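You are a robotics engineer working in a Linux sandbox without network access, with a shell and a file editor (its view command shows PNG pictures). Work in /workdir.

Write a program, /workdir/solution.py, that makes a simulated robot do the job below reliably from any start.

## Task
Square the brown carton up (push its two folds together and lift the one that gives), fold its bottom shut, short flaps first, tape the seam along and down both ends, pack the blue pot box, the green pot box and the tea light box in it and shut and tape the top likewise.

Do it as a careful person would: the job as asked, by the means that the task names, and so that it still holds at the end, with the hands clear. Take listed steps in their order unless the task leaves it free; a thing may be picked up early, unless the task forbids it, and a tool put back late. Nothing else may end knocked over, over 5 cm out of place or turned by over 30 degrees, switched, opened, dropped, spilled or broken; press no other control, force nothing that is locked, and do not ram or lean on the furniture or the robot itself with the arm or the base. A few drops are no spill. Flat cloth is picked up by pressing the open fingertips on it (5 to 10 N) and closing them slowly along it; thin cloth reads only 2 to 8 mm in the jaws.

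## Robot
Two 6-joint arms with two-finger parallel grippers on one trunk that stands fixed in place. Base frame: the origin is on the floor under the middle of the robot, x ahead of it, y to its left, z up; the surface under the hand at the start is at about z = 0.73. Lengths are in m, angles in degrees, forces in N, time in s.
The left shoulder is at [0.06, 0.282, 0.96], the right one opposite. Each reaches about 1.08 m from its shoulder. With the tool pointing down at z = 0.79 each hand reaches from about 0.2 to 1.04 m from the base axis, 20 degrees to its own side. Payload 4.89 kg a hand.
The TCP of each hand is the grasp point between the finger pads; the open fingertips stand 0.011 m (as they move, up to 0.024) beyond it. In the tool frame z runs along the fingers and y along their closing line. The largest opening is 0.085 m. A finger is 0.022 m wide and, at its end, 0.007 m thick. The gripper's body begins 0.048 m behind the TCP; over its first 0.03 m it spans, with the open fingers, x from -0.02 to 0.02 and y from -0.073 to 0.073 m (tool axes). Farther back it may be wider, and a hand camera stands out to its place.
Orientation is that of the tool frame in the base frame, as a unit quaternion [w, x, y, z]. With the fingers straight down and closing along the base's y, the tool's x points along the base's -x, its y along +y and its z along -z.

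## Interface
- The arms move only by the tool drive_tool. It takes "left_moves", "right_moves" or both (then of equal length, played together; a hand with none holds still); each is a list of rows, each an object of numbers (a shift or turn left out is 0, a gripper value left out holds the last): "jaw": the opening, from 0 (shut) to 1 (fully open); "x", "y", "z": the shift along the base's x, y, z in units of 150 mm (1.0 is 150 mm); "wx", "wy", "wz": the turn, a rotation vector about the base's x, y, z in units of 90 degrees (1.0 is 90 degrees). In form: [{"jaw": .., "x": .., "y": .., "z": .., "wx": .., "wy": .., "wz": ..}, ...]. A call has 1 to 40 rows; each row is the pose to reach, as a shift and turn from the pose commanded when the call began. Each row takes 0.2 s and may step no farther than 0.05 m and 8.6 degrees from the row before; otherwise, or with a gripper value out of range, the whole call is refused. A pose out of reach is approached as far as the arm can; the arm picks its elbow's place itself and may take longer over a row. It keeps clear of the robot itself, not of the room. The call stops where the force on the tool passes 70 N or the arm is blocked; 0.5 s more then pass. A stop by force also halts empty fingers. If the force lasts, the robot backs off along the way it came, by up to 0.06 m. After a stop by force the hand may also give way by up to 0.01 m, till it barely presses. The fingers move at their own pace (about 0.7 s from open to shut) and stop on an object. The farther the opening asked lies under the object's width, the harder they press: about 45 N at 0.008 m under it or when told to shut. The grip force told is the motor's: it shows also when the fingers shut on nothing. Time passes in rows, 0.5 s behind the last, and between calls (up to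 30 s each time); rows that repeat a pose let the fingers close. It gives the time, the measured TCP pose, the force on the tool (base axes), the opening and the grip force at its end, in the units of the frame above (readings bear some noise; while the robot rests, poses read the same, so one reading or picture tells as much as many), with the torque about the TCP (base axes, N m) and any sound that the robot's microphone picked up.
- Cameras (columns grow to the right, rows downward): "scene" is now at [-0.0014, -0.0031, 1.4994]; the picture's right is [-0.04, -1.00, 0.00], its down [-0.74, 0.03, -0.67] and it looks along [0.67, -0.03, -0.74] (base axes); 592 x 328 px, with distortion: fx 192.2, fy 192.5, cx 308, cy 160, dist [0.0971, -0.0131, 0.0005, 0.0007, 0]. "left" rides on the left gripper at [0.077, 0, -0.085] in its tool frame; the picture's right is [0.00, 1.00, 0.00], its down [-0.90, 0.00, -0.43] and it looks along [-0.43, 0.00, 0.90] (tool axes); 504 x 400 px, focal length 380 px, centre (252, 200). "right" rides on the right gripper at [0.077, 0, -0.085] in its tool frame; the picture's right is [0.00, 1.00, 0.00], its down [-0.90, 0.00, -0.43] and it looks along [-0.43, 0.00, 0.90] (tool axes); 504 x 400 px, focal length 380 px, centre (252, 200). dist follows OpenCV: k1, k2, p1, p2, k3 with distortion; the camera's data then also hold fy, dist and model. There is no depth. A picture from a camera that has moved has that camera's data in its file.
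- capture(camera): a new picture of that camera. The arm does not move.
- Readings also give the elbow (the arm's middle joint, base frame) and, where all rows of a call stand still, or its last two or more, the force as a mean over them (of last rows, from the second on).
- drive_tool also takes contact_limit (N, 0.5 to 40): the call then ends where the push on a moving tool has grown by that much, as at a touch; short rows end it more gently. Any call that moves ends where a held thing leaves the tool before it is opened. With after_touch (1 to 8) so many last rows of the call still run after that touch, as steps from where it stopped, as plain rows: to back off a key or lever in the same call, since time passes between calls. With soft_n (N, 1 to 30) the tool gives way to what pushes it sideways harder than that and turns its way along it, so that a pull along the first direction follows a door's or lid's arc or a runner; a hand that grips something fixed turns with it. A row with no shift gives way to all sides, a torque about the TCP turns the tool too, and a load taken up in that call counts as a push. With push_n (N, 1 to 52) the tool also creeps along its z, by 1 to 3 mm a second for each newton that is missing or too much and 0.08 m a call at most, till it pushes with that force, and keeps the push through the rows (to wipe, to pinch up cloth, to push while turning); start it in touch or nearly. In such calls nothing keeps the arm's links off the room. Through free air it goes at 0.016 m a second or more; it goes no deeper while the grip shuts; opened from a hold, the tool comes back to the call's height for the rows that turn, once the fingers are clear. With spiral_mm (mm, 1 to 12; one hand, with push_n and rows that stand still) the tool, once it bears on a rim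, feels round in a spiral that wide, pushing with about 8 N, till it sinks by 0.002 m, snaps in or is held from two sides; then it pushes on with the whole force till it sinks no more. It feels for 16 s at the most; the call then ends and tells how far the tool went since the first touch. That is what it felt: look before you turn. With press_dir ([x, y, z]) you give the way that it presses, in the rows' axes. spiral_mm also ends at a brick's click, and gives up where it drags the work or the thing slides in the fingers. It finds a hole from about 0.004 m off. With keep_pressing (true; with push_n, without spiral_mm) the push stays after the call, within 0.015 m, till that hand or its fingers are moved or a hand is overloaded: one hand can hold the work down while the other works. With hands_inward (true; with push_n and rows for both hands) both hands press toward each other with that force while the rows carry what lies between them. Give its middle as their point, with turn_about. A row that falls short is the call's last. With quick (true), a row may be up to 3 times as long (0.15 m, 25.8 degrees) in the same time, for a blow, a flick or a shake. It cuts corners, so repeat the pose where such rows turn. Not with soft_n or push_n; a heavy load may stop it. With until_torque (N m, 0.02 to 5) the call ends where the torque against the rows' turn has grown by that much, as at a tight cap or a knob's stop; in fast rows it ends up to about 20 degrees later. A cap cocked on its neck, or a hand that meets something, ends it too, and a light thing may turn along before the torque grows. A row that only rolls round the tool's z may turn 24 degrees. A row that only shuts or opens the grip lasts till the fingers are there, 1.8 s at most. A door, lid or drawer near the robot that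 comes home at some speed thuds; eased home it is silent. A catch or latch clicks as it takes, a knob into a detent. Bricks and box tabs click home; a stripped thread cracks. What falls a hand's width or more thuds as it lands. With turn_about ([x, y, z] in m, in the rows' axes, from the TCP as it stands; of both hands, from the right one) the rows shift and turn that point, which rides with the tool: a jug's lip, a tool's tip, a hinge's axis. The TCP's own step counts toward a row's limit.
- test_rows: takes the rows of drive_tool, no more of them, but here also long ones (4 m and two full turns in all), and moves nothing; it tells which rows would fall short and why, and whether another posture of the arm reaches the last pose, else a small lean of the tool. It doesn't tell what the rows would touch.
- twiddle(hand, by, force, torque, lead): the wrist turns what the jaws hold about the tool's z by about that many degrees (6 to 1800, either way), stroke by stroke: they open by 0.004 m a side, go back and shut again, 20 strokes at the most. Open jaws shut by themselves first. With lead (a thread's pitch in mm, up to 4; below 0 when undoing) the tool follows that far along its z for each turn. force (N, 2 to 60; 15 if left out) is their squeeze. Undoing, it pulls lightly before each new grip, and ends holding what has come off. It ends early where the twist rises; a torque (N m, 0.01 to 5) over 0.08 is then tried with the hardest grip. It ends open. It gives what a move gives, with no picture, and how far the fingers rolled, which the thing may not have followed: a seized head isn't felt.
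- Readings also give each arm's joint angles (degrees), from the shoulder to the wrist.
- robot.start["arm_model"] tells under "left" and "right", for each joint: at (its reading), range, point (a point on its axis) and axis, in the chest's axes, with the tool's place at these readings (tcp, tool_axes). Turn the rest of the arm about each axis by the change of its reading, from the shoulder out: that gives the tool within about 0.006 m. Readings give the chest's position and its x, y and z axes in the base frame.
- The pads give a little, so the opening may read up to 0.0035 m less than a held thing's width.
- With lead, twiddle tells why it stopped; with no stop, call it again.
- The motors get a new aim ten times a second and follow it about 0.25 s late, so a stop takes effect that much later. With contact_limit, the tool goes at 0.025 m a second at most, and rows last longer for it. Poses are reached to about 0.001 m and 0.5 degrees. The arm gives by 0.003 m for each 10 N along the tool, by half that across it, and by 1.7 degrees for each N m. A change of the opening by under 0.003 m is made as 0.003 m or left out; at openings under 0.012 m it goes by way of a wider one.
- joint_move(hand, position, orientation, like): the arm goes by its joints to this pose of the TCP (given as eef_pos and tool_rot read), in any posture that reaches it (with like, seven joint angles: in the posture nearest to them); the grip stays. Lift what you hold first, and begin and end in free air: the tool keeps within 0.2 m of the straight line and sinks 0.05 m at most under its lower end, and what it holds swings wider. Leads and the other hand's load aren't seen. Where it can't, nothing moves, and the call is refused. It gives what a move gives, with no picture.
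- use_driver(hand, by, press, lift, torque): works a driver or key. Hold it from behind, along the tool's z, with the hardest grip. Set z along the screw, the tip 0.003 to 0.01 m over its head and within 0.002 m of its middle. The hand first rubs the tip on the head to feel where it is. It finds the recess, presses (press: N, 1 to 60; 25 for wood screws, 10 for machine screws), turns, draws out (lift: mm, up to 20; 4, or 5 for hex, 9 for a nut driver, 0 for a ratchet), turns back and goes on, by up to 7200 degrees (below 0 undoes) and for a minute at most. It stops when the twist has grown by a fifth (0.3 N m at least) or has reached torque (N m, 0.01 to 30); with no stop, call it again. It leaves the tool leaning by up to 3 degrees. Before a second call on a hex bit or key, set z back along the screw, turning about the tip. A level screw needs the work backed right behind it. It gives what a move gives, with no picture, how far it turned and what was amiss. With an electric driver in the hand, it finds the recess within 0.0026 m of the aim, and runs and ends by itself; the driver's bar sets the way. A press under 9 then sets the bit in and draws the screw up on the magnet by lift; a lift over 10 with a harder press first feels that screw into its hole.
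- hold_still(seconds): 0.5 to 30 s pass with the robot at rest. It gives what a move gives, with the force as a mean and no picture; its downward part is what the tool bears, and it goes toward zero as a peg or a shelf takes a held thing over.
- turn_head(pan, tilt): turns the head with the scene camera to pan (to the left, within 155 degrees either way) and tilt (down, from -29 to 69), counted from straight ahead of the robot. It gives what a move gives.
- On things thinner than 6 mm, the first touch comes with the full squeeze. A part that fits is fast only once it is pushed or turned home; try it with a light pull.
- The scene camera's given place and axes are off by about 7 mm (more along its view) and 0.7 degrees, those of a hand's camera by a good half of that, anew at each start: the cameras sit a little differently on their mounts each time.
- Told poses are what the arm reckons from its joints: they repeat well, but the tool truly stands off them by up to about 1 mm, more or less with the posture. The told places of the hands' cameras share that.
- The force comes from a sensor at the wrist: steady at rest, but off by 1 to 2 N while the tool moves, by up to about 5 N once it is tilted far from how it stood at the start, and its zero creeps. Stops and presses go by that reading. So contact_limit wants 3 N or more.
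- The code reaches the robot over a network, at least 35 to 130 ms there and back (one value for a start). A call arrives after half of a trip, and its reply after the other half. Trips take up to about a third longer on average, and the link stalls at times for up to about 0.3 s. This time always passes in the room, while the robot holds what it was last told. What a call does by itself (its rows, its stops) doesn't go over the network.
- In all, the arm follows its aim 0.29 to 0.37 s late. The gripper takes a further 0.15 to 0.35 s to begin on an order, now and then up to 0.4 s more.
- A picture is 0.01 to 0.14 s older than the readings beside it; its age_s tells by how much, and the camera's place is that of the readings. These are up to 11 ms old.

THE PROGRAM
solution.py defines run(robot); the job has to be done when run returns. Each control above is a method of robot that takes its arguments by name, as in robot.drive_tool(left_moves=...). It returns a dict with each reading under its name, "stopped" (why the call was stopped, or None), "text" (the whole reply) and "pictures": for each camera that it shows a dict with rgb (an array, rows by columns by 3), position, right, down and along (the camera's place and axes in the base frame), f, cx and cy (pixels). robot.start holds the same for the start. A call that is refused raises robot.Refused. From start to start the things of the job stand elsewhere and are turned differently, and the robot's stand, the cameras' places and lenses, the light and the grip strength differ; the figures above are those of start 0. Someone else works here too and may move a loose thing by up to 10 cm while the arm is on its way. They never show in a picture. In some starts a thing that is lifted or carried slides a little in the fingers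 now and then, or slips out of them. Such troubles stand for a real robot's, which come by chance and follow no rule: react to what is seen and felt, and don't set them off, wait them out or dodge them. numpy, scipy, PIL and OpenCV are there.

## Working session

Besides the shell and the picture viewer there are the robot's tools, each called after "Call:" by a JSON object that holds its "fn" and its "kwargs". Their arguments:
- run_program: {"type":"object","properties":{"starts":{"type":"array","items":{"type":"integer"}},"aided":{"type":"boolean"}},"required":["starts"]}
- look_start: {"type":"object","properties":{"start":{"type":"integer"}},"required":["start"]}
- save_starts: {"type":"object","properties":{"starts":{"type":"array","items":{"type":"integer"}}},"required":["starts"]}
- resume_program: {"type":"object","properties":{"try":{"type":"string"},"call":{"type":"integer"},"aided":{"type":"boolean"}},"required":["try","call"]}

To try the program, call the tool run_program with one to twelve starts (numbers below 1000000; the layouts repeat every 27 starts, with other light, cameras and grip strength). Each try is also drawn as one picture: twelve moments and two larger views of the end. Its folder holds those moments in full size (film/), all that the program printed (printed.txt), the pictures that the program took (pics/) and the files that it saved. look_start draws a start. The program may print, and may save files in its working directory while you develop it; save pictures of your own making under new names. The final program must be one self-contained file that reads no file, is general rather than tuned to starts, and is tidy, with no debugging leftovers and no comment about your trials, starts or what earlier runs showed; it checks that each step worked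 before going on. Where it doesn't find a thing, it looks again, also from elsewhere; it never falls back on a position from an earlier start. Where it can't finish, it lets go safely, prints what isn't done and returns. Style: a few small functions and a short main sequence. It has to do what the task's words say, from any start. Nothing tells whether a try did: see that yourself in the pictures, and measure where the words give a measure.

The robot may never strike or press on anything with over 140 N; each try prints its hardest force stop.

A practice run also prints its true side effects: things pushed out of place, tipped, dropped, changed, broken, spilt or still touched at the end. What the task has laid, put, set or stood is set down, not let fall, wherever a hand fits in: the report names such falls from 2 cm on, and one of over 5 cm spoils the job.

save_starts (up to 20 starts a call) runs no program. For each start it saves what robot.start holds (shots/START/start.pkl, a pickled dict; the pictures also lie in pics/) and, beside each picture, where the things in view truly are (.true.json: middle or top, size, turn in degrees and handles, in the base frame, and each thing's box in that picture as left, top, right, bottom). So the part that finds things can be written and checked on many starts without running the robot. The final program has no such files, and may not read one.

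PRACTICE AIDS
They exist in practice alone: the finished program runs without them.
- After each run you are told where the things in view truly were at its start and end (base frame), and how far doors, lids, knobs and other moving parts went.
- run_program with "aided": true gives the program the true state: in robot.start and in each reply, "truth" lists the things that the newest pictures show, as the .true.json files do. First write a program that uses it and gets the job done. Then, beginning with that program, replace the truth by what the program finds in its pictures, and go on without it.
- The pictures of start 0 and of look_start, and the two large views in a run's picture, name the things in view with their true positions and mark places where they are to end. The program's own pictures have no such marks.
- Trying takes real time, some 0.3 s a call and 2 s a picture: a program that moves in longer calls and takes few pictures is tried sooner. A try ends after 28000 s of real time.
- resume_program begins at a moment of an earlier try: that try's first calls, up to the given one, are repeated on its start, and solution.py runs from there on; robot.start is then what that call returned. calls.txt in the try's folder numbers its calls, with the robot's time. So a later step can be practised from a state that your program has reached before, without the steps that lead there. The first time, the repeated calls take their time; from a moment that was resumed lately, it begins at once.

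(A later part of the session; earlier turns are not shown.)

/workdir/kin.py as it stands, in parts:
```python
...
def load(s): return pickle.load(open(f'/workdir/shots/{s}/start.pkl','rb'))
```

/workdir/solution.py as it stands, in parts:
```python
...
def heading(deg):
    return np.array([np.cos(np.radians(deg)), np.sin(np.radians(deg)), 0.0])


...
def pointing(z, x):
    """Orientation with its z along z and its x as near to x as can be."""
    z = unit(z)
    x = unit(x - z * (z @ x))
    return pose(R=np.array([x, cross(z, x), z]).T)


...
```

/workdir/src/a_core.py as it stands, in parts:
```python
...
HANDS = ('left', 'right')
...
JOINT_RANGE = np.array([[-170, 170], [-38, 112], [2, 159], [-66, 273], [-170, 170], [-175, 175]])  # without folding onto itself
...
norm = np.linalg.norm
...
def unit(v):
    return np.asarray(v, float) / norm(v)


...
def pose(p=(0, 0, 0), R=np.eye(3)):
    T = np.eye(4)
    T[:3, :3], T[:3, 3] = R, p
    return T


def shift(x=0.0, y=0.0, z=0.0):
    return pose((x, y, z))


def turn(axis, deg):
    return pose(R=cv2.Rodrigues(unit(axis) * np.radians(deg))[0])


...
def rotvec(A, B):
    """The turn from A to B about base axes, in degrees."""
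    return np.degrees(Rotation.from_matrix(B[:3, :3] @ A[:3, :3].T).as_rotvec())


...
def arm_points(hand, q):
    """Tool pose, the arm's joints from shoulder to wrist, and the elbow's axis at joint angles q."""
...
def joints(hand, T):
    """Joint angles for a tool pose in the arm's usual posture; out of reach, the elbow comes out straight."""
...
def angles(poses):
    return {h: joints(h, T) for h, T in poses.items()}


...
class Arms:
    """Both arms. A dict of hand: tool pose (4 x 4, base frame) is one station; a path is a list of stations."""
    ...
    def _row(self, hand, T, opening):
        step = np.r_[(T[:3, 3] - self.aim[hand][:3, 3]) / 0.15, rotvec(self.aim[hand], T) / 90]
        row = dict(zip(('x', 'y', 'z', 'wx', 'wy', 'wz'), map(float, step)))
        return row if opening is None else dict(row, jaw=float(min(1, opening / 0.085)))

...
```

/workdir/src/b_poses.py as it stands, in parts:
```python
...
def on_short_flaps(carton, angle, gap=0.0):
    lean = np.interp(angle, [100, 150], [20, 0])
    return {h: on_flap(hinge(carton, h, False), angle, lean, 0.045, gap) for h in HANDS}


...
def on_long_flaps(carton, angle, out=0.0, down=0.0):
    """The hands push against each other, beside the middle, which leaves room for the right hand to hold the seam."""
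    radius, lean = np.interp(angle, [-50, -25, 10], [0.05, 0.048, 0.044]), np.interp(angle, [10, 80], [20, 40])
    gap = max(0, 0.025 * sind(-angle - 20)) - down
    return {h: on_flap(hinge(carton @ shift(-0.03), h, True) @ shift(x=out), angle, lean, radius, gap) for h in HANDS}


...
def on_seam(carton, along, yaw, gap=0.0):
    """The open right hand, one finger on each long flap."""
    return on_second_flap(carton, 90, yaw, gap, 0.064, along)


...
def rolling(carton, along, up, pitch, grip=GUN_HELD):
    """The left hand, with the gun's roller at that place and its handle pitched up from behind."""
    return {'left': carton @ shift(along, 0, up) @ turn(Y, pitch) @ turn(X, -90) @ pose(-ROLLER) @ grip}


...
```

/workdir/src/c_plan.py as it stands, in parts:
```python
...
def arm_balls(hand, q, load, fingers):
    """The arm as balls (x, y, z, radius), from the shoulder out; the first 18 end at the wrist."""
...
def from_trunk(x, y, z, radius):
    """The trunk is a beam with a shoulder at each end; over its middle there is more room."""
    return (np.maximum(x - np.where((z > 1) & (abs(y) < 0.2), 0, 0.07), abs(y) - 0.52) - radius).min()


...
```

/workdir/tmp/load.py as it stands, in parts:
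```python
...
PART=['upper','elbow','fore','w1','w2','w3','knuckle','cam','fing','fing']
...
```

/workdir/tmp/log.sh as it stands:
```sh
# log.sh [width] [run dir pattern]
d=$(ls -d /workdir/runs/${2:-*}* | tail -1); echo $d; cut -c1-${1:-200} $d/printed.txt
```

View /workdir/tmp/m.png

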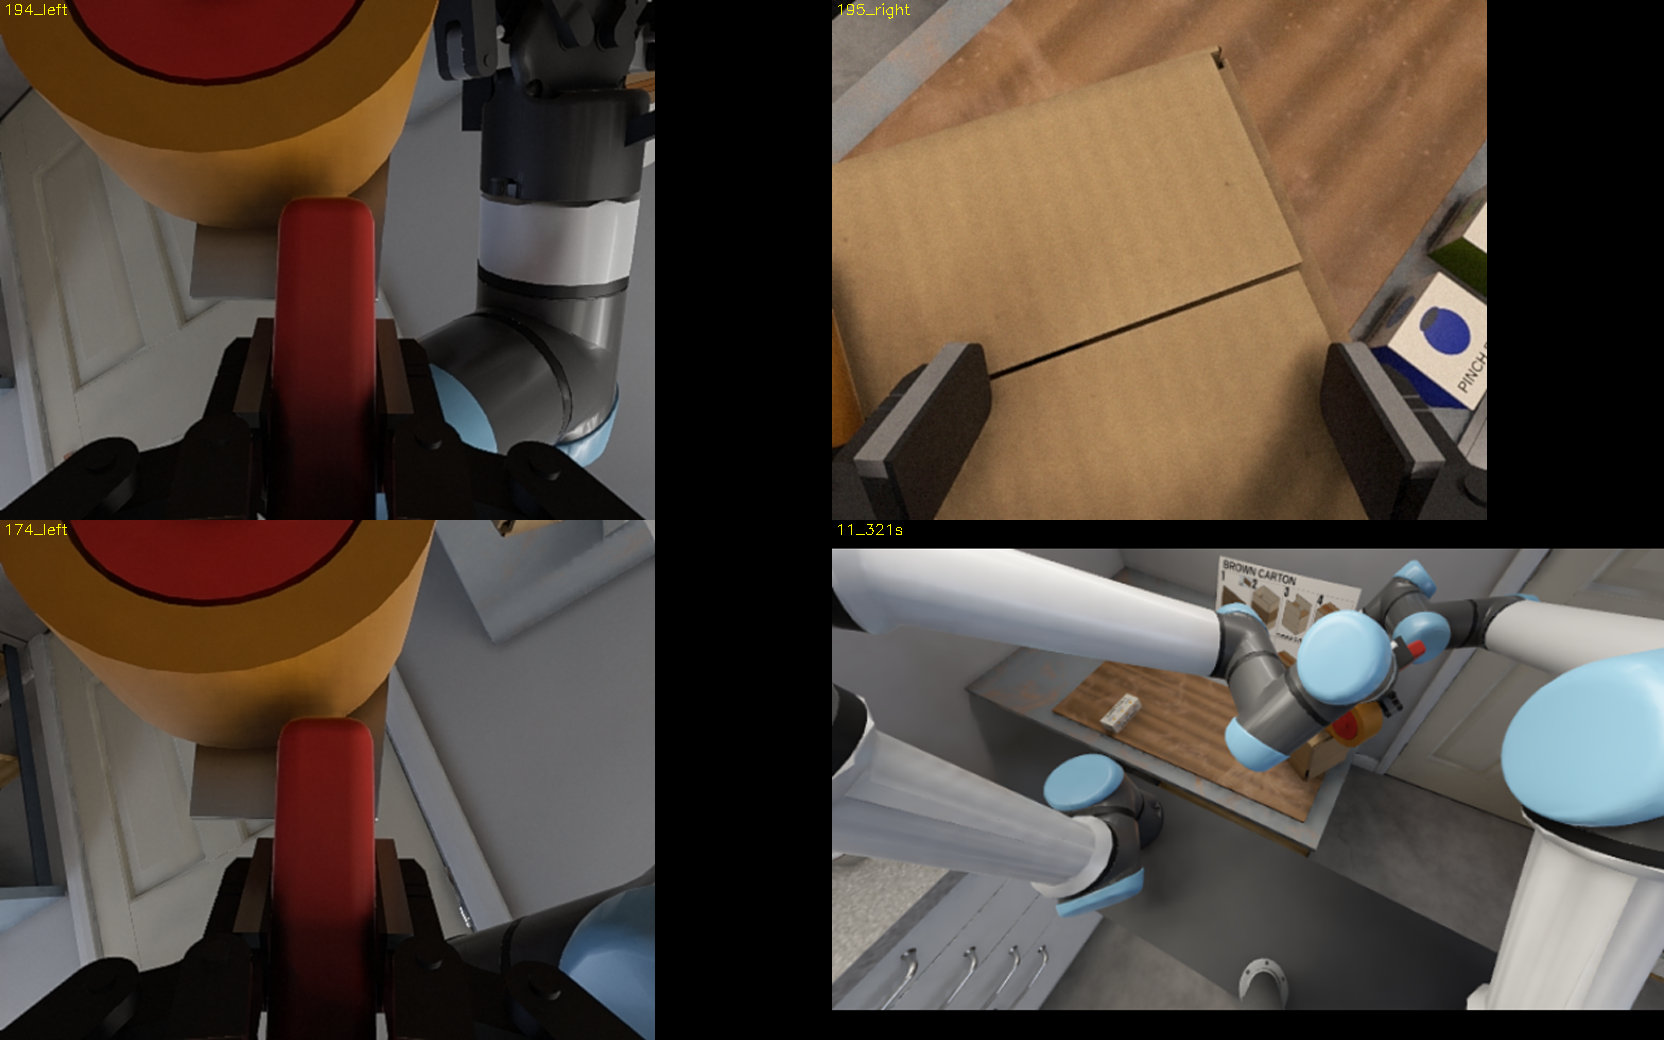

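View /workdir/runs/041_start28/film.png

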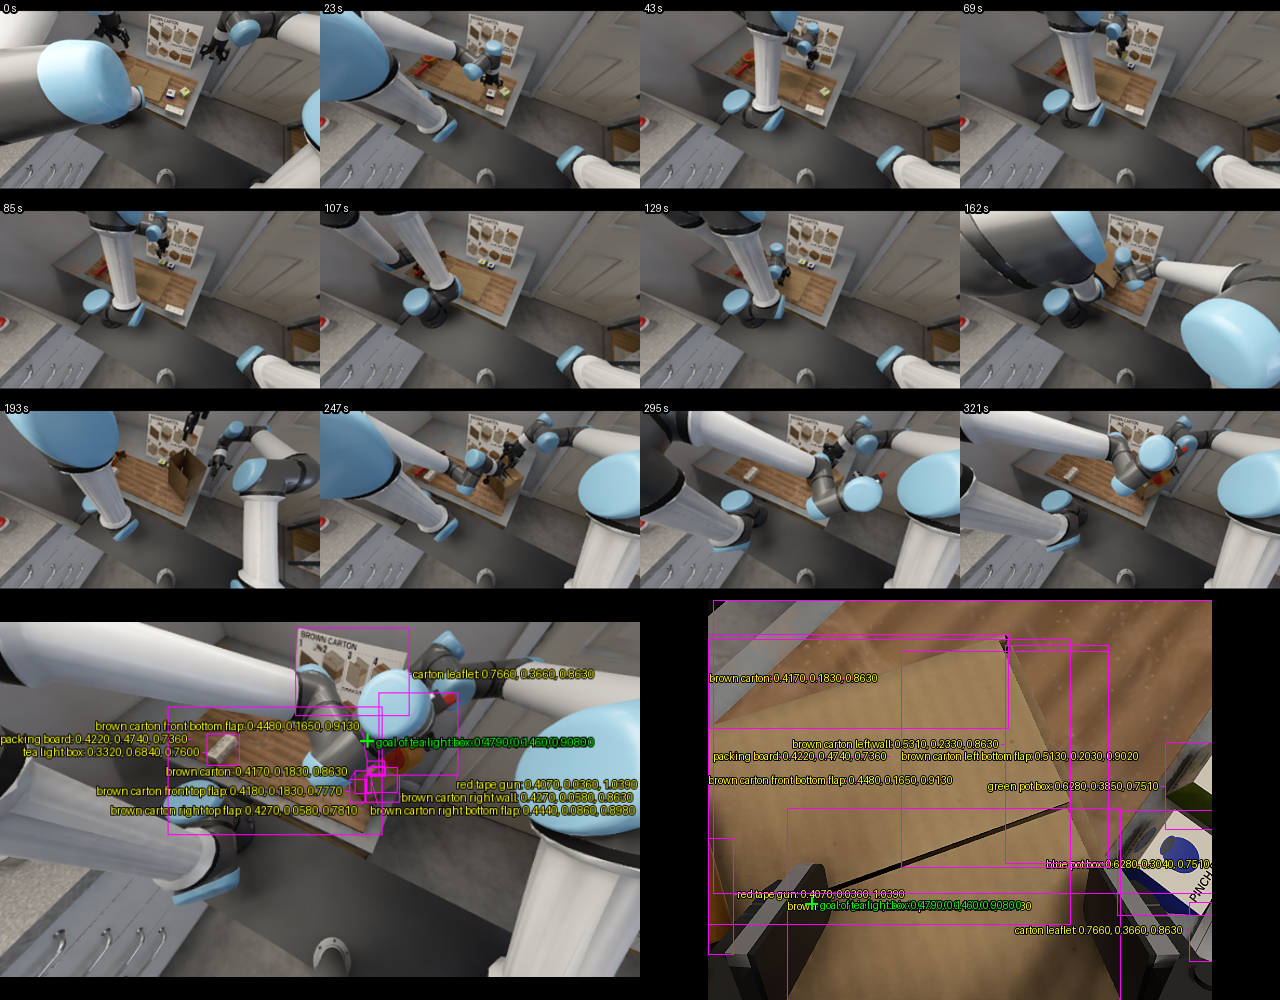

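```bash
cd /workdir && bash tmp/log.sh 230 041_start34 | sed -n 88,135p; sed -n 28,52p runs/037_start4/printed.txt | cut -c1-200; ls runs/041_start34/pics | tail; ls runs/037_start4/pics | head -40
```

```text
 77 take_gun>approach>find left  bbf=90.7 btf=0.8 bw=91.7 fbf=91.2 lbf=109.9 ltf=0.0 lw=88.3 rtf=-0.0 rw=88.3
  find tape gun off [0.0 0.0 0.0 mm 0.0 deg]
 78 t157 take_gun x6 L p[0.797 0.373 0.774] F[-1.  -0.7 -0.5] w0.0507 g0  
 79 t160 take_gun>wait x6 L p[0.797 0.373 0.774] F[-0.9 -0.4 -0.4] w0.0221 g32  
 80 t162 take_gun x7 L p[0.797 0.374 0.864] F[-0.8 -0.6 -5.3] w0.0221 g31  
 81 t168 run_tape>travel x40 L p[0.736 0.068 1.496] F[-0.1  1.1 -4.4] w0.0221 g32 STOP stopped in row 24 (left hand): the arm was blocked (hand on something outside); the commanded pose is now the measured one 
 82 t174 run_tape>travel x23 L p[ 0.39  -0.087  1.068] F[-0.1 -0.4 -4.7] w0.0221 g32  
 83 run_tape>held left  bbf=88.1 btf=2.1 bw=91.9 fbf=89.8 lbf=103.1 ltf=0.0 lw=88.1 rtf=-0.0 rw=88.1
  held {'name': 'red tape gun', 'centre': [0.39, -0.079, 1.002], 'size': [0.307, 0.125, 0.058], 'yaw': 68.0, 'tilt': 83, 'foot_top_z': [0.834, 1.17], 'handles': [[0.389, -0.099, 1.094]]} expected centre [ 0.395 -0.085  1.001] hand
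 84 t176 run_tape>feel x4 L p[ 0.398 -0.08   1.053] F[-0.5 -0.6 -4.3] w0.0221 g31  
 85 t177 run_tape>feel x4 L p[ 0.41  -0.067  1.053] F[-0.7 -0.5 -4.4] w0.0221 g31  
 86 t179 run_tape>feel x3 L p[ 0.412 -0.064  1.054] F[-1.3 -1.3 -4.4] w0.0221 g32  
 87 t180 run_tape>feel x3 L p[ 0.414 -0.063  1.053] F[-2.4 -2.2 -4.1] w0.0221 g32  
 88 t181 run_tape>feel x3 L p[ 0.415 -0.06   1.054] F[-2.9 -2.7 -4.1] w0.0221 g32  
 89 t183 run_tape>feel x3 L p[ 0.417 -0.059  1.053] F[-3.3 -3.  -4.3] w0.0221 g32  
 90 t184 run_tape>feel x3 L p[ 0.419 -0.057  1.053] F[-4.6 -4.3 -4. ] w0.0221 g32  
 91 t186 run_tape>feel x3 L p[ 0.421 -0.055  1.054] F[-4.9 -4.9 -4.2] w0.0224 g32  
 92 t188 run_tape>roll x10 L p[ 0.422 -0.053  1.118] F[-0.2  0.  -5. ] w0.0221 g32  
 93 t190 run_tape>feel x3 L p[ 0.428 -0.048  1.118] F[-0.5 -0.3 -4.7] w0.0221 g32  
 94 t191 run_tape>feel x3 L p[ 0.428 -0.049  1.116] F[-0.5  0.  -4.4] w0.0221 g32  
 95 t192 run_tape>feel x3 L p[ 0.428 -0.048  1.114] F[-0.1 -0.3 -4.5] w0.0221 g32  
 96 t194 run_tape>feel x3 L p[ 0.428 -0.048  1.112] F[-0.3  0.  -4. ] w0.0221 g32  
 97 t195 run_tape>feel x3 L p[ 0.427 -0.048  1.111] F[-0.5 -0.9 -2.1] w0.0221 g32  
 98 t197 run_tape>feel x3 L p[ 0.427 -0.048  1.109] F[-1.2 -1.7  0.7] w0.0221 g32  
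 99 t198 run_tape>feel x3 L p[ 0.427 -0.048  1.107] F[-0.2 -0.4  0.9] w0.0221 g32  
100 t199 run_tape>feel x3 L p[ 0.427 -0.048  1.106] F[-0.7 -0.5  2.8] w0.0221 g31  
101 t201 run_tape>roll_on_top>roll x5 L p[ 0.446 -0.029  1.107] F[-1.1 -0.9  0.4] w0.0221 g32  
102 t203 run_tape>roll_on_top>roll x5 L p[ 0.466 -0.007  1.106] F[-1.1 -0.8  3.1] w0.0221 g32  
Traceback (most recent call last):
  File "solution.py", line 1148, in run
    plain_run(logged)
    ~~~~~~~~~^^^^^^^^
  File "solution.py", line 1031, in run
    step()
    ~~~~^^
  File "solution.py", line 992, in shut_and_tape
    self.run_tape()
    ~~~~~~~~~~~~~^^
  File "solution.py", line 1124, in step
    return plain(job, *args)
  File "solution.py", line 969, in run_tape
    raise Trouble('no tape comes off the roll')
<run_path>.Trouble: no tape comes off the roll

103  scene  bbf=88.5 btf=2.0 bw=92.8 fbf=90.7 ftf=0.4 ltf=0.0 lw=87.2 rbf=99.2 rtf=-0.0 rw=87.2
104  left  bbf=88.5 btf=2.0 bw=92.8 fbf=90.7 ftf=0.4 ltf=0.0 lw=87.2 rbf=99.2 rtf=-0.0 rw=87.2
105  right  bbf=88.5 fbf=90.7 ftf=0.4 lbf=103.1 lw=87.2 rbf=99.2 rtf=-0.0 rw=87.2
 89 t179 take_gun>wait x6 L p[0.787 0.371 0.774] F[0.9 0.  0.3] w0.0220 g24  
 90 t181 take_gun x7 L p[0.787 0.371 0.864] F[ 0.9 -1.  -4.1] w0.0220 g24  
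 91 t190 run_tape>travel x40 L p[ 0.338 -0.094  1.073] F[ 1.2 -0.7 -3.5] w0.0220 g24  
 92 t192 run_tape>travel x3 L p[ 0.381 -0.078  1.069] F[ 0.7 -0.9 -3.7] w0.0220 g24  
 93 run_tape>held left  bbf=90.6 btf=1.8 bw=92.8 fbf=90.6 lbf=100.4 ltf=0.0 lw=87.2 rtf=-0.0 rw=87.2
  held {'name': 'red tape gun', 'centre': [0.387, -0.073, 0.999], 'size': [0.307, 0.125, 0.058], 'yaw': 44.0, 'tilt': 90, 'foot_top_z': [0.833, 1.165], 'handles': [[0.375, -0.085, 1.093]]} expected ce
 94 t193 run_tape>feel x4 L p[ 0.388 -0.072  1.044] F[ 0.6 -1.3 -3.8] w0.0220 g24  
 95 t195 run_tape>feel x4 L p[ 0.4   -0.059  1.043] F[ 0.9 -0.8 -4.3] w0.0220 g24  
 96 t196 run_tape>feel x3 L p[ 0.402 -0.057  1.044] F[ 1.1 -0.8 -3.9] w0.0220 g24  
 97 t197 run_tape>feel x3 L p[ 0.404 -0.055  1.044] F[-0.6 -2.3 -4.2] w0.0220 g23  
 98 t198 run_tape>feel x3 L p[ 0.406 -0.054  1.043] F[-1.9 -3.6 -4.5] w0.0220 g24  
 99 t200 run_tape>feel x3 L p[ 0.408 -0.053  1.044] F[-2.9 -4.  -3.9] w0.0220 g24  
100 t201 run_tape>feel x3 L p[ 0.41  -0.05   1.045] F[-3.7 -6.  -3.9] w0.0220 g24  
101 t204 run_tape>roll x11 L p[ 0.411 -0.049  1.117] F[ 1.3 -0.9 -4.2] w0.0220 g24  heard: rip, rip
102 t205 run_tape>feel x3 L p[ 0.417 -0.044  1.118] F[ 0.8 -0.8 -4.4] w0.0220 g24  
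103 t206 run_tape>feel x3 L p[ 0.417 -0.044  1.116] F[ 1.  -1.3 -3.8] w0.0220 g24  
104 t208 run_tape>feel x3 L p[ 0.417 -0.044  1.114] F[ 1.  -1.  -3.7] w0.0220 g24  
105 t209 run_tape>feel x3 L p[ 0.417 -0.044  1.113] F[ 0.9 -1.3  0.5] w0.0220 g24  
106 t210 run_tape>feel x3 L p[ 0.416 -0.044  1.112] F[ 0.6 -1.8  2.8] w0.0220 g24  
107 t212 run_tape>roll_on_top>roll x5 L p[ 0.437 -0.023  1.112] F[ 0.7 -1.   1.4] w0.0220 g24  heard: rip
108 t214 run_tape>roll_on_top>roll x5 L p[ 0.459 -0.003  1.11 ] F[-0.1 -2.   5. ] w0.0220 g24  heard: rip
109 t216 run_tape>let_go_of_seam x8 R p[0.681 0.037 1.008] F[-0.9  0.7 -1.6] w0.0852 g0  
110 t218 run_tape>roll_on_top>roll x6 L p[0.488 0.025 1.116] F[ 1.  -2.3  6.7] w0.0220 g24  heard: rip
111 t220 run_tape>roll_on_top>roll x9 L p[0.531 0.067 1.129] F[ 0.1 -2.1  9.4] w0.0220 g24  heard: rip
112 t223 run_tape>roll_on_top>roll x10 L p[0.577 0.111 1.138] F[ 0.7 -2.  10.6] w0.0220 g24  heard: rip
096_left.json
096_left.png
105_left.json
105_left.png
127_scene.json
127_scene.png
128_left.json
128_left.png
129_right.json
129_right.png
088_left.json
088_left.png
089_right.json
089_right.png
108_left.json
108_left.png
110_left.json
110_left.png
113_left.json
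113_left.png
120_left.json
120_left.png
181_right.json
181_right.png
184_left.json
184_left.png
185_right.json
185_right.png
221_left.json
221_left.png
224_left.json
224_left.png
225_right.json
225_right.png
230_right.json
230_right.png
237_right.json
237_right.png
251_left.json
251_left.png
258_left.json
258_left.png
272_right.json
272_right.png
279_right.json
279_right.png
292_left.json
292_left.png
293_right.json
293_right.png
```

```bash
cd /workdir
cat tmp/load.py tmp/dry.py tmp/dryall.sh tmp/resume.py; grep -n "def run" -A60 runs/038_start4/solution.py | tail -70; bash tmp/log.sh 260 041_start29 | grep -n "STOP\|reach"
```

```text
import sys,time; sys.path.insert(0,'/workdir')
exec(''.join(open('/workdir/src/%s.py'%n).read() for n in ('a_core','b_poses','c_plan')))
import plan; from plan import WORLDS,layout
np.set_printoptions(precision=3,suppress=True,linewidth=200)
def flat_of(s):
    t=layout(s)['brown carton inside']; return pose([*t['top'][:2],0.742])@turn(Z,t['yaw'])@shift(0.07,0.045)@turn(Z,180)
def bench_of(s):
    B,leaf=WORLDS[s]; T=layout(s); b=Bench(B@turn(Z,180),leaf@turn(Z,180)); on=lambda t: pose([*t['centre'][:2],0.742])@turn(Z,t['yaw'])
    b.gun=on(T['red tape gun']) if 'red tape gun' in T else B@shift(-0.3)@turn(Z,85)
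    b.boxes={n:on(T[n]) for n in BOXES}; return b
PART=['upper','elbow','fore','w1','w2','w3','knuckle','cam','fing','fing']
def why(qs,blocks,loads={},fingers=False,moving=HANDS):
    out=[]; arms=[]; n=10 if fingers else 8
    nm=lambda i: PART[i//6] if i<6*n else 'load'
    for h,q in qs.items():
        b=arm_balls(h,q,loads.get(h),fingers); arms.append(b); l=(q[:,None]-JOINT_RANGE).dot([[1,0],[0,-1]]).min(axis=1)
        if h not in moving: continue
        out+=[(0.817*(1-cosd(q[2]/2))-0.004,h+' far'),(0.006*l.min(),h+' lim%d'%l.argmin()),(0.004*(82-abs(abs(q[4])-90)),h+' sing'),(from_trunk(*b[18:].T),h+' trunk')]
        for k,(T,half) in enumerate(blocks):
            d=norm(np.maximum(abs(apply(T,b[:,:3]))-half,0),axis=1)-b[:,3]; out.append((d.min(),'%s %s block%d'%(h,nm(d.argmin()),k)))
    if len(arms)==2:
        a,b=arms; d=norm(a[:,None,:3]-b[:,:3],axis=2)-a[:,None,3]-b[:,3]; i,j=np.unravel_index(d.argmin(),d.shape); out.append((d.min(),nm(i)+'-'+nm(j)))
    m=min(out); return round(float(m[0]),3),m[1]
"""kinematic dry run: ideal robot, ideal eyes; reports tight places"""
import sys,traceback; sys.path.insert(0,'/workdir/tmp')
import load; from load import *
exec(open('/workdir/src/e_steps.py').read(),load.__dict__)
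import pickle
class Fake:
    Refused=RuntimeError
    def __init__(s,n):
        s.start=pickle.load(open(f'/workdir/shots/{n}/start.pkl','rb')); s.n=n; s.last={k:v for k,v in s.start.items() if k!='pictures'}; s.calls=0; s.t=0; s.worst={}; s.pics=0
        s.T={h:pose(s.last[h+'_eef_pos'],Rotation.from_quat(np.roll(s.last[h+'_tool_rot'],-1)).as_matrix()) for h in HANDS}; s.job=None
    def drive_tool(s,contact_limit=None,**kw):
        s.calls+=1; T0=dict(s.T); n=len(next(iter(kw.values()))); s.t+=0.2*n+0.7; assert n<=40
        st=[f.name for f in traceback.extract_stack()]; tag='>'.join(x for x in st[st.index('run')+1:-1] if x not in('glide','slide','swing','shut_and_tape','<lambda>'))
        for k in range(n):
            for h in HANDS:
                if h+'_moves' not in kw: continue
                r=kw[h+'_moves'][k]; T=pose(T0[h][:3,3]+0.15*np.array([r['x'],r['y'],r['z']]),Rotation.from_rotvec(np.radians([r['wx'],r['wy'],r['wz']])*90).as_matrix()@T0[h][:3,:3])
                assert apart(T,s.T[h])<0.05 and norm(rotvec(T,s.T[h]))<8.6,(tag,apart(T,s.T[h]),norm(rotvec(T,s.T[h])))
                jump=abs(joints(h,T)-joints(h,s.T[h])).max()
                if jump>30: s.worst[tag+' JUMP']=(-jump,h)
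                s.T[h]=T
                if 'jaw' in r: s.last[h+'_grip_width']=max(r['jaw']*0.085,0.022)
            b=s.job.bench
            if b:
                w=why(angles(s.T),b.blocks('travel' in tag),{h:l for h,l in b.loads.items() if 'travel' in tag or 'run_tape' in tag},'travel' in tag,[h for h in HANDS if h+'_moves' in kw])
                s.worst[tag]=min(s.worst.get(tag,(9,'')),w)
        for h in HANDS: s.last[h+'_eef_pos']=s.T[h][:3,3]; s.last[h+'_tool_rot']=np.roll(Rotation.from_matrix(s.T[h][:3,:3]).as_quat(),1); s.last[h+'_grip_force']=8
        return dict(s.last,stopped=None,text='heard: rip\nheard: snap')
class Eyes:
    def __init__(s,robot): s.r=robot
    def glance(s): b=bench_of(s.r.n); return Bench(b.board,b.board@shift(0,-0.3,0.121))
    def survey(s): return bench_of(s.r.n),flat_of(s.r.n),GIVES
    def find(s,shape,guess,hands): s.r.pics+=len(hands); return guess
    def held(s,shape,hand,grip): s.r.pics+=1; return grip
load.Eyes=Eyes; GIVES=1
def feel(s,station,values,along,newtons,**o):
    k=int(len(values)*0.55); s.glide([station(values[0])]*3)
    for v in values[1:k+1]: s.glide([station(v)]*3)
    return values[k]
load.Arms.feel=feel; load.Job.roller=lambda s:[0,0.014]
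init=load.Job.__init__
def init2(s,robot): init(s,robot); robot.job=s
load.Job.__init__=init2
r0=load.route
def route2(bench,start,goal):
    t=time.time(); w=r0(bench,start,goal); t=time.time()-t
    L=sum(max(abs(a[h]-b[h]).max() for h in goal) for a,b in zip(w,w[1:])); L0=max(abs(start[h]-goal[h]).max() for h in goal)
    if t>1.5 or L>1.5*L0+20: print('      route',[f.name for f in traceback.extract_stack()][-5:-2],'%.1f s'%t,len(w),round(L),round(L0))
    return w
load.route=route2
for a in sys.argv[1:]:
    if a=='mirror': GIVES=-1; continue
    r=Fake(int(a)); t0=time.time(); err=''
    try: load.run(r)
    except Exception as e: err=' TROUBLE %s at %s'%(e,[f.name for f in traceback.extract_tb(e.__traceback__)][2:])
    print('start',a,'calls',r.calls,'pics',r.pics,'sim %.0f s'%r.t,'cpu %.0f'%(time.time()-t0),err)
    for k,v in r.worst.items():
        if v[0]<0.008: print('     ',k,v)
cd /workdir; export OMP_NUM_THREADS=1 OPENBLAS_NUM_THREADS=1
(python3 tmp/dry.py $1 0 1 2 3 4 5 6 7 8 9 10 11 12 13 > tmp/o1.txt 2>&1 &  python3 tmp/dry.py $1 14 15 16 17 18 19 20 21 22 23 24 25 26 > tmp/o2.txt 2>&1; wait); cat tmp/o1.txt tmp/o2.txt | grep -v "load block3"
"""resume.py truth|dev RUN method occurrence < code   (code runs with job, arms, robot)"""
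import sys,glob,pickle,subprocess,base64,textwrap
mode,run,name,k=sys.argv[1:5]; d=glob.glob('/workdir/runs/%03d_*'%int(run))[0]
S=pickle.load(open(d+'/states.pkl','rb')); n,_,args,blob=[s for s in S if s[1]==name][int(k)]
calls=[l.split() for l in open(d+'/calls.txt')]
while calls[n-1][3]=='capture': n-=1
subprocess.run(['bash','/workdir/build.sh',mode])
open('/workdir/solution.py','a').write('\n\nimport base64\nFIRST=%d\ndef plain_run(robot):\n    job=restored(robot,base64.b64decode(%r)); arms=job.arms\n'%(n,base64.b64encode(blob))+textwrap.indent(sys.stdin.read(),'    '))
print('try',d.split('/')[-1],'call',n)
359:def run(robot):
360-    arms=Arms(robot); rng=np.random.default_rng(1); out=[]
361-    np.set_printoptions(precision=3,suppress=True)
362-    for i in range(260):
363-        hand=HANDS[i%2]; s=SIDE[hand]
364-        q0=joints(hand,arms.aim[hand])
365-        while True:
366-            p=np.array([rng.uniform(0.05,0.3),s*rng.uniform(-0.15,0.6),rng.uniform(0.78,1.25)])
367-            z=unit(-Z+rng.normal(0,0.35,3)*[1,1,0])
368-            T=pose(p)@pointing(z,heading(rng.uniform(0,360)))
369-            q=joints(hand,T)
370-            if norm(arm_points(hand,q)[0]-T)<1e-3 and (q>JOINT_RANGE[:,0]+2).all() and (q<JOINT_RANGE[:,1]-1).all() and 20<q[4]<160: break
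371-        ts=np.linspace(0,1,41)[1:]
372-        qs=[q0+(q-q0)*t**0.7 for t in ts]
373-        rows=[arms._row(hand,arm_points(hand,x)[0],None) for x in qs]
374-        try:
375-            r=robot.test_rows(**{hand+'_moves':rows})
376-        except robot.Refused as e:
377-            print('refused',e); continue
378-        out.append((hand,np.array(qs),r['text']))
379-        if i<12: print(hand,p,q,r['text'])
380-    pickle.dump((out,{h:joints(h,arms.aim[h]) for h in HANDS}),open('probe.pkl','wb'))
88: 78 t160 run_tape>travel x7 L p[ 0.423 -0.157  1.081] F[-1.3  0.2 -2. ] w0.0221 g38 left hand out of reach, approached as far as the arm can: row 6 (row 6: the arm would meet the other arm; short by 0.008 m and 3.0 degrees) 
89: 79 t160 run_tape>travel x2 L p[ 0.423 -0.157  1.081] F[-1.3  0.2 -2. ] w0.0221 g38 left hand out of reach, approached as far as the arm can: row 1 (row 1: the arm would meet the other arm; short by 0.013 m and 4.0 degrees) 
90: 80 t161 run_tape>travel x2 L p[ 0.423 -0.157  1.081] F[-1.1  0.3 -2.1] w0.0221 g38 left hand out of reach, approached as far as the arm can: row 1 (row 1: the arm would meet the other arm; short by 0.013 m and 4.0 degrees) 
108:<run_path>.Trouble: a pose is out of reach
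```

```bash
cd /workdir && cat src/a_core.py src/b_poses.py src/c_plan.py > solution.py && cat >> solution.py <<'E'

import pickle
def run(robot):
    arms=Arms(robot); rng=np.random.default_rng(1); out=[]
    q0={h:joints(h,arms.aim[h]) for h in HANDS}
    def gap(qs):
        a,b=(arm_balls(h,qs[h],None,True) for h in HANDS)
        d=norm(a[:,None,:3]-b[:,:3],axis=2)-a[:,None,3]-b[:,3]; i,j=np.unravel_index(d.argmin(),d.shape)
        return d.min(),unit(a[i,:3]-b[j,:3])
    def ok(st):
        for h,T in st.items():
            q=joints(h,T)
            if not(norm(arm_points(h,q)[0]-T)<1e-3 and (q>JOINT_RANGE[:,0]+2).all() and (q<JOINT_RANGE[:,1]-1).all() and 12<abs(q[4])<168): return False
            if from_trunk(*arm_balls(h,q,None,True)[18:].T)<0.02: return False
        return True
    while len(out)<520:
        c=pose((rng.uniform(.48,.66),rng.uniform(-.08,.2),rng.choice([.85,.917])))@turn(Z,rng.uniform(20,65))
        yaw=rng.choice([20,35,50]); k=rng.integers(10)
        first,second=on_seam(c,0.05,yaw),on_seam(c,-0.045,yaw)
        st=[{**rolling(c,-0.15,-0.046,70),**first},{**rolling(c,-0.1,0.01,70),**first},{**rolling(c,-0.04,0.009,70),**first},{**rolling(c,0.085,0.011,120),**second},
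            {**rolling(c,0.124,-0.046,145),**second},{**rolling(c,0.11,-0.046,125),**second},{**on_long_flaps(c,90),**first},on_long_flaps(c,90),on_short_flaps(c,rng.uniform(100,180)),
            {**rolling(c@shift(y=rng.uniform(0,.2),z=rng.uniform(0,.2)),rng.uniform(-.15,.1),0.03,rng.uniform(30,100)),**first}][k]
        st={h:pose(T[:3,3]+rng.normal(0,.012,3))@turn(rng.normal(size=3),rng.normal(0,6))@pose(R=T[:3,:3]) for h,T in st.items()}
        if not ok(st): continue
        d,n=gap(angles(st))
        far={'left':pose(n*(0.1-d))@st['left'],'right':st['right']}; near={'left':pose(n*(-0.025-d))@st['left'],'right':st['right']}
        if not(ok(far) and ok(near)): continue
        a,b=angles(far),angles(near)
        path=[{h:q0[h]+(a[h]-q0[h])*t for h in HANDS} for t in np.linspace(0,1,11)[1:]]+[{h:a[h]+(b[h]-a[h])*t for h in HANDS} for t in np.linspace(0,1,31)[1:]]
        if min(gap(q)[0] for q in path[:10])<0.05 or gap(b)[0]>0: continue
        if max(norm(rotvec(arms.aim[h],arm_points(h,q[h])[0])) for q in path for h in HANDS)>172: continue
        try: r=robot.test_rows(**{h+'_moves':[arms._row(h,arm_points(h,q[h])[0],None) for q in path] for h in HANDS})
        except robot.Refused as e:
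            print('refused',e); continue
        out.append((k,path,r['text']))
        if len(out)<8: print(k,r['text'])
    pickle.dump(out,open('probe.pkl','wb'))
E
python3 - <<'E'
import pickle,time,collections
exec(open('/workdir/solution.py').read().replace('520','40').replace("open('probe.pkl'","open('/tmp/probe.pkl'"))
class R:
    start=pickle.load(open('/workdir/shots/4/start.pkl','rb')); Refused=RuntimeError
    def test_rows(s,**k): return {'text':'x'}
t=time.time(); run(R()); print(time.time()-t, collections.Counter(int(p[0]) for p in pickle.load(open('/tmp/probe.pkl','rb'))))
E
```

```text
7 x
5 x
7 x
8 x
7 x
1 x
6 x
1.2657899856567383 Counter({7: 8, 8: 8, 5: 5, 3: 5, 4: 5, 6: 3, 9: 2, 2: 2, 1: 1, 0: 1})
```

Call:
{"fn": "run_program", "kwargs": {"starts": [4], "aided": true}}

```text
start 4: the program ran to its end; ended at 39 s after 520 calls; force stops 0; side effects: none; picture: runs/042_start4/film.png
truly, at the start (base frame, m): brown carton middle [0.624, 0.172, 0.744], turned -131.0 degrees; blue pot box middle [0.505, -0.244, 0.763], turned -149.0 degrees; brown carton inside top [0.59, 0.202, 0.815], turned -131.0 degrees; green pot box middle [0.302, 0.008, 0.763], turned 87.0 degrees; tea light box middle [0.371, -0.048, 0.76], turned 59.0 degrees; brown carton right top flap middle [0.575, -0.01, 0.746], turned to -0.0 degrees (shut 90.0, open 0.0); brown carton back top flap middle [0.597, 0.01, 0.753], turned to 0.0 degrees (shut 90.0, open 0.0); brown carton left bottom flap middle [0.581, 0.249, 0.75], turned to 0.0 degrees (shut 90.0, open 0.0); brown carton right wall middle [0.512, 0.044, 0.746], turned to 2.0 degrees (shut 90.0, open 0.0); brown carton front bottom flap middle [0.559, 0.229, 0.744], turned to 0.0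 degrees (shut 90.0, open 0.0); brown carton back wall middle [0.532, 0.067, 0.753], turned to 178.0 degrees (shut 90.0, open 0.0); brown carton left wall middle [0.644, 0.195, 0.75], turned to 2.0 degrees (shut 90.0, open 0.0); red tape gun middle [0.843, 0.333, 0.771], turned -50.0 degrees; carton leaflet middle [0.842, -0.158, 0.863], turned -138.0 degrees; brown carton left top flap middle [0.706, 0.141, 0.75], turned to 0.0 degrees (shut 90.0, open 0.0); brown carton back bottom flap middle [0.467, 0.123, 0.753], turned to 0.0 degrees (shut 90.0, open 0.0)
truly, at the end (base frame, m): brown carton middle [0.624, 0.172, 0.744], turned -131.0 degrees; blue pot box middle [0.505, -0.244, 0.763], turned -149.0 degrees; brown carton inside top [0.59, 0.202, 0.815], turned -131.0 degrees; green pot box middle [0.302, 0.008, 0.763], turned 87.0 degrees; tea light box middle [0.371, -0.048, 0.76], turned 59.0 degrees; brown carton right top flap middle [0.575, -0.01, 0.746], turned to -0.0 degrees (shut 90.0, open 0.0); brown carton back top flap middle [0.597, 0.01, 0.753], turned to 0.0 degrees (shut 90.0, open 0.0); brown carton left bottom flap middle [0.581, 0.249, 0.75], turned to 0.0 degrees (shut 90.0, open 0.0); brown carton right wall middle [0.512, 0.044, 0.746], turned to 2.0 degrees (shut 90.0, open 0.0); brown carton front bottom flap middle [0.559, 0.229, 0.744], turned to 0.0 degrees (shut 90.0, open 0.0); brown carton back wall middle [0.532, 0.067, 0.753], turned to 178.0 degrees (shut 90.0, open 0.0); brown carton left wall middle [0.644, 0.195, 0.75], turned to 2.0 degrees (shut 90.0, open 0.0); red tape gun middle [0.843, 0.333, 0.771], turned -50.0 degrees; carton leaflet middle [0.842, -0.158, 0.863], turned -138.0 degrees; brown carton left top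 flap middle [0.706, 0.141, 0.75], turned to 0.0 degrees (shut 90.0, open 0.0); brown carton back bottom flap middle [0.467, 0.123, 0.753], turned to 0.0 degrees (shut 90.0, open 0.0)
truly, parts that move: brown carton right top flap turns from 90 (shut) to 0 (open) degrees: -0 at the start, -0 to -0 on the way, -0 at the end; brown carton back top flap turns from 90 (shut) to 0 (open) degrees: 0 at the start, 0 to 0 on the way, 0 at the end; brown carton left bottom flap turns from 90 (shut) to 0 (open) degrees: 0 at the start, 0 to 0 on the way, 0 at the end; brown carton right wall turns from 90 (shut) to 0 (open) degrees: 2 at the start, 2 to 2 on the way, 2 at the end; brown carton front bottom flap turns from 90 (shut) to 0 (open) degrees: 0 at the start, 0 to 0 on the way, 0 at the end; brown carton back wall turns from 90 (shut) to 0 (open) degrees: 178 at the start, 178 to 178 on the way, 178 at the end; brown carton left wall turns from 90 (shut) to 0 (open) degrees: 2 at the start, 2 to 2 on the way, 2 at the end; brown carton left top flap turns from 90 (shut) to 0 (open) degrees: 0 at the start, 0 to 0 on the way, 0 at the end
7 every row is in reach
5 every row is in reach
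7 every row is in reach
8 left hand would fall short: row 36, 37, 38, 39, 40 (row 36: the arm would meet the other arm; short by 0.005 m and 0.0 degrees; another posture of the arm reaches the last pose)
7 every row is in reach
1 left hand would fall short: row 37, 38, 39, 40 (row 37: the arm would meet the other arm; short by 0.006 m and 0.0 degrees; another posture of the arm reaches the last pose)
6 every row is in reach
```

```bash
cd /workdir && cat > tmp/fitarm.py <<'E'
import sys; sys.path.insert(0,'/workdir/tmp')
from load import *
import pickle,re,collections
P=pickle.load(open('/workdir/runs/042_start4/probe.pkl','rb'))
def gap(qs):
    a,b=(arm_balls(h,qs[h],None,True) for h in HANDS)
    d=norm(a[:,None,:3]-b[:,:3],axis=2)-a[:,None,3]-b[:,3]; i,j=np.unravel_index(d.argmin(),d.shape)
    return d.min(),PART[i//6]+'-'+PART[j//6]
R=collections.defaultdict(list); DATA=[]
for k,path,text in P:
    m=re.search(r'\(row (\d+): ([^;]*); short by ([\d.]+)',text)
    if not m: d,p=gap(path[-1]); R[(int(k),p)].append('<%d'%(d*1000)); DATA.append((path[-1],None)); continue
    r=int(m.group(1))
    if 'other arm' not in m.group(2) or r<12: R[(int(k),'odd')].append((r,m.group(2)[:30],round(gap(path[r-1])[0],3))); continue
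    d,p=gap(path[r-2]); R[(int(k),p)].append('%d'%(d*1000)); DATA.append((path[r-2],path[r-1]))
if __name__=='__main__':
    for k in sorted(R): print(k,*R[k])
E
python3 tmp/fitarm.py | cut -c1-330
```

```text
(0, 'fing-w2') -4 -1 -4 -6 -4 -7 -7
(1, 'fing-w1') -2
(1, 'fing-w2') -7 -6 -6 0 -6 -7 -7 -6
(2, 'fing-w2') -1 -4 -7 -6 -2 -11 -6 -6 -7
(2, 'fing-w3') -6 -6 -7 -7
(3, 'fing-cam') <-25 <-25 <-24 <-25 <-24 <-24 <-24 <-24 <-25 <-24 <-24 <-25 <-25 <-24 <-25 <-25 <-24 <-25 <-24 <-25 <-24 <-24 <-24 <-25 <-24 <-24 <-24 <-24 <-24 <-24 <-24 <-24 <-25 <-24 <-25 <-25 <-25 <-24 <-24 <-24 <-25 <-25 <-25 <-25 <-24 <-25 <-24 <-25 <-24 <-24 <-24 <-24 <-24 <-24 <-25 <-25 <-25 <-24 <-24 <-24 <-25 <-25 <-25
(4, 'fing-cam') <-25 <-24 <-24 <-25 <-25 <-25 <-25 <-24 <-25 <-24 <-24 <-24 <-25 <-24 <-25 <-25 <-25 <-24 <-25 <-25 <-25 <-24 <-24 <-25 <-25 <-24 <-24 <-24 <-24 <-25 <-25
(4, 'fing-fing') <-24 <-24 <-25 <-24 <-25 <-25 <-25 <-25 <-25 <-25 <-24 <-24 <-25 <-24 <-25 <-24 <-25 <-25 <-25 <-25 <-25 <-25 <-25 <-24 <-24 <-25 <-24 <-24 <-25 <-25 <-25 <-24 <-24 <-25
(4, 'fing-knuckle') <-24 <-24 <-25
(5, 'fing-cam') <-25 <-25 <-24 <-24 <-24 <-24 <-24 <-24 <-25 <-24 <-25 <-24 <-24 <-25 <-24 <-24 <-25 <-24 <-25 <-25 <-25 <-24 <-24 <-24 <-24 <-25 <-24 <-25 <-25 <-25 <-25 <-25 <-25 <-24 <-25 <-24 <-24 <-24 <-25 <-24 <-25 <-24 <-25 <-24 <-25 <-25 <-25 <-24 <-24 <-25 <-24 <-25 <-24 <-24 <-25 <-24 <-24 <-24 <-25 <-24 <-25 <-24 <-25
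(5, 'fing-fing') <-24 <-24 <-24 <-24 <-24 <-24
(5, 'fing-knuckle') <-24 <-24 <-25 <-24 <-24 <-25 <-25 <-24
(6, 'fing-fing') <-25 <-24 <-24 <-25 <-24 <-24 <-24 <-25 <-24 <-24 <-25 <-24 <-24 <-24 <-24 <-24 <-25 <-25 <-24 <-25 <-24 <-24 <-24 <-24 <-24 <-25 <-24 <-24 <-24 <-25 <-25 <-25 <-24 <-25 <-24 <-25 <-24 <-24 <-25 <-24 <-24 <-24 <-25 <-24 <-25 <-24 <-25 <-24 <-25 <-24 <-24 <-24 <-25 <-25 <-25 <-24 <-24 <-25 <-25 <-24 <-24
(7, 'fing-fing') <-25 <-24 <-25 <-24 <-25 <-25 <-24 <-25 <-24 <-24 <-24 <-24 <-24 <-24 <-24 <-25 <-24 <-25 <-24 <-24 <-25 <-25 <-25 <-25 <-24 <-25 <-25 <-24 <-24 <-25 <-25 <-25 <-24 <-24 <-24 <-24 <-25 <-25 <-25 <-25 <-25 <-25 <-25 <-24 <-25 <-25 <-24 <-24 <-24 <-25 <-24 <-24 <-25 <-25 <-24 <-25 <-24 <-24 <-25 <-24 <-24 <-24 <-2
(8, 'fing-fing') <-25 <-25 <-25 <-25 <-24 <-25 <-24 <-25 <-25 <-25 <-24
(8, 'w1-w2') -3
(8, 'w1-w3') -2
(8, 'w2-w2') -2 -5 -2 -2 -1 -1 -1 -1 -5 -3
(8, 'w2-w3') -3 -4 -3 -2 -3 -5 -4 -5 -3 -2 -4 -4 -4 -3 -3 -3 -4 -3 -1 -4 -3 -2 -5 -1 -5 -1 -3
(8, 'w3-w3') <-25 -20 <-24 -16 -3 -16 <-25 -16 -12 -3 <-25 -3 -12 -4 -20 <-25 <-24 <-25 <-24 -4 -16 <-25 <-24 -20
(9, 'fing-cam') <-24 <-24 <-24 <-25 <-24 <-24 <-25 <-24
(9, 'fing-elbow') 23 14 28 24 24
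(9, 'fing-w2') -3 0 -3 -2 -7 -7 -7 -3 -7 -3
(9, 'fing-w3') -12 -11 -11 -11 -12 -6 -11 -8
(9, 'knuckle-elbow') 43 22 22 26
(9, 'w3-elbow') 40 52
```

```bash
cd /workdir && python3 - <<'E'
s=open('solution.py').read()
a=s.index("        st=[{**rolling"); b=s.index("        st={h:pose(T[:3,3]")
s=s[:a]+"""        k=rng.integers(3); R=[first,second,{'right':pose((0.45,-0.45,1.05))@pointing(-Z,-X)}][k]
        pts=arm_points('right',joints('right',R['right']))[1]; t=rng.uniform(-0.5,0.9)
        tgt=pts[1]+(pts[2]-pts[1])*t if t>0 else pts[1]+(pts[0]-pts[1])*-t
        L=rolling(c,-0.15,-0.046,rng.uniform(20,110))['left'] if rng.random()<0.8 else pointing(unit(-Z+rng.normal(0,.4,3)),heading(rng.uniform(0,360)))
        L=pose(tgt+unit(rng.normal(0,1,3)+[0,1,0])*0.14+L[:3,2]*rng.uniform(0,0.28),L[:3,:3])
        st={'left':L,**R}
"""+s[b:]
s=s.replace("        far={","        if d<-0.03: continue\n        far={").replace("(0.1-d)","(0.11-d)").replace("<0.05 or gap","<0.075 or gap")
open('solution.py','w').write(s)
import pickle,time,collections
exec(s.replace('520','40').replace("open('probe.pkl'","open('/tmp/probe.pkl'"))
class R:
    start=pickle.load(open('/workdir/shots/4/start.pkl','rb')); Refused=RuntimeError
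    def test_rows(s,**k): return {'text':'x'}
t=time.time(); run(R()); print(time.time()-t, collections.Counter(int(p[0]) for p in pickle.load(open('/tmp/probe.pkl','rb'))))
E
```

```text
1 x
0 x
0 x
1 x
1 x
1 x
1 x
44.20864725112915 Counter({1: 30, 0: 7, 2: 3})
```

```bash
cd /workdir && sed -i 's/len(out)<520/len(out)<220/; s/<0.075 or gap/<0.06 or gap/; s/if len(out)<8: print/if len(out)<0: print/' solution.py && grep -n "220\|0.06 or" solution.py
```

```text
659:    while len(out)<220:
677:        if min(gap(q)[0] for q in path[:10])<0.06 or gap(b)[0]>0: continue
```

Call:
{"fn": "run_program", "kwargs": {"starts": [4]}}

```text
start 4: the program ran to its end; ended at 78 s after 220 calls; force stops 0; side effects: none; picture: runs/043_start4/film.png
truly, at the start (base frame, m): brown carton middle [0.624, 0.172, 0.744], turned -131.0 degrees; blue pot box middle [0.505, -0.244, 0.763], turned -149.0 degrees; brown carton inside top [0.59, 0.202, 0.815], turned -131.0 degrees; green pot box middle [0.302, 0.008, 0.763], turned 87.0 degrees; tea light box middle [0.371, -0.048, 0.76], turned 59.0 degrees; brown carton right top flap middle [0.575, -0.01, 0.746], turned to -0.0 degrees (shut 90.0, open 0.0); brown carton back top flap middle [0.597, 0.01, 0.753], turned to 0.0 degrees (shut 90.0, open 0.0); brown carton left bottom flap middle [0.581, 0.249, 0.75], turned to 0.0 degrees (shut 90.0, open 0.0); brown carton right wall middle [0.512, 0.044, 0.746], turned to 2.0 degrees (shut 90.0, open 0.0); brown carton front bottom flap middle [0.559, 0.229, 0.744], turned to 0.0 degrees (shut 90.0, open 0.0); brown carton back wall middle [0.532, 0.067, 0.753], turned to 178.0 degrees (shut 90.0, open 0.0); brown carton left wall middle [0.644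, 0.195, 0.75], turned to 2.0 degrees (shut 90.0, open 0.0); red tape gun middle [0.843, 0.333, 0.771], turned -50.0 degrees; carton leaflet middle [0.842, -0.158, 0.863], turned -138.0 degrees; brown carton left top flap middle [0.706, 0.141, 0.75], turned to 0.0 degrees (shut 90.0, open 0.0); brown carton back bottom flap middle [0.467, 0.123, 0.753], turned to 0.0 degrees (shut 90.0, open 0.0)
truly, at the end (base frame, m): brown carton middle [0.624, 0.172, 0.744], turned -131.0 degrees; blue pot box middle [0.505, -0.244, 0.763], turned -149.0 degrees; brown carton inside top [0.59, 0.202, 0.815], turned -131.0 degrees; green pot box middle [0.302, 0.008, 0.763], turned 87.0 degrees; tea light box middle [0.371, -0.048, 0.76], turned 59.0 degrees; brown carton right top flap middle [0.575, -0.01, 0.746], turned to -0.0 degrees (shut 90.0, open 0.0); brown carton back top flap middle [0.597, 0.01, 0.753], turned to 0.0 degrees (shut 90.0, open 0.0); brown carton left bottom flap middle [0.581, 0.249, 0.75], turned to 0.0 degrees (shut 90.0, open 0.0); brown carton right wall middle [0.512, 0.044, 0.746], turned to 2.0 degrees (shut 90.0, open 0.0); brown carton front bottom flap middle [0.559, 0.229, 0.744], turned to 0.0 degrees (shut 90.0, open 0.0); brown carton back wall middle [0.532, 0.067, 0.753], turned to 178.0 degrees (shut 90.0, open 0.0); brown carton left wall middle [0.644, 0.195, 0.75], turned to 2.0 degrees (shut 90.0, open 0.0); red tape gun middle [0.843, 0.333, 0.771], turned -50.0 degrees; carton leaflet middle [0.842, -0.158, 0.863], turned -138.0 degrees; brown carton left top flap middle [0.706, 0.141, 0.75], turned to 0.0 degrees (shut 90.0, open 0.0); brown carton back bottom flap middle [0.467, 0.123, 0.753], turned to 0.0 degrees (shut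 90.0, open 0.0)
truly, parts that move: brown carton right top flap turns from 90 (shut) to 0 (open) degrees: -0 at the start, -0 to -0 on the way, -0 at the end; brown carton back top flap turns from 90 (shut) to 0 (open) degrees: 0 at the start, 0 to 0 on the way, 0 at the end; brown carton left bottom flap turns from 90 (shut) to 0 (open) degrees: 0 at the start, 0 to 0 on the way, 0 at the end; brown carton right wall turns from 90 (shut) to 0 (open) degrees: 2 at the start, 2 to 2 on the way, 2 at the end; brown carton front bottom flap turns from 90 (shut) to 0 (open) degrees: 0 at the start, 0 to 0 on the way, 0 at the end; brown carton back wall turns from 90 (shut) to 0 (open) degrees: 178 at the start, 178 to 178 on the way, 178 at the end; brown carton left wall turns from 90 (shut) to 0 (open) degrees: 2 at the start, 2 to 2 on the way, 2 at the end; brown carton left top flap turns from 90 (shut) to 0 (open) degrees: 0 at the start, 0 to 0 on the way, 0 at the end
```

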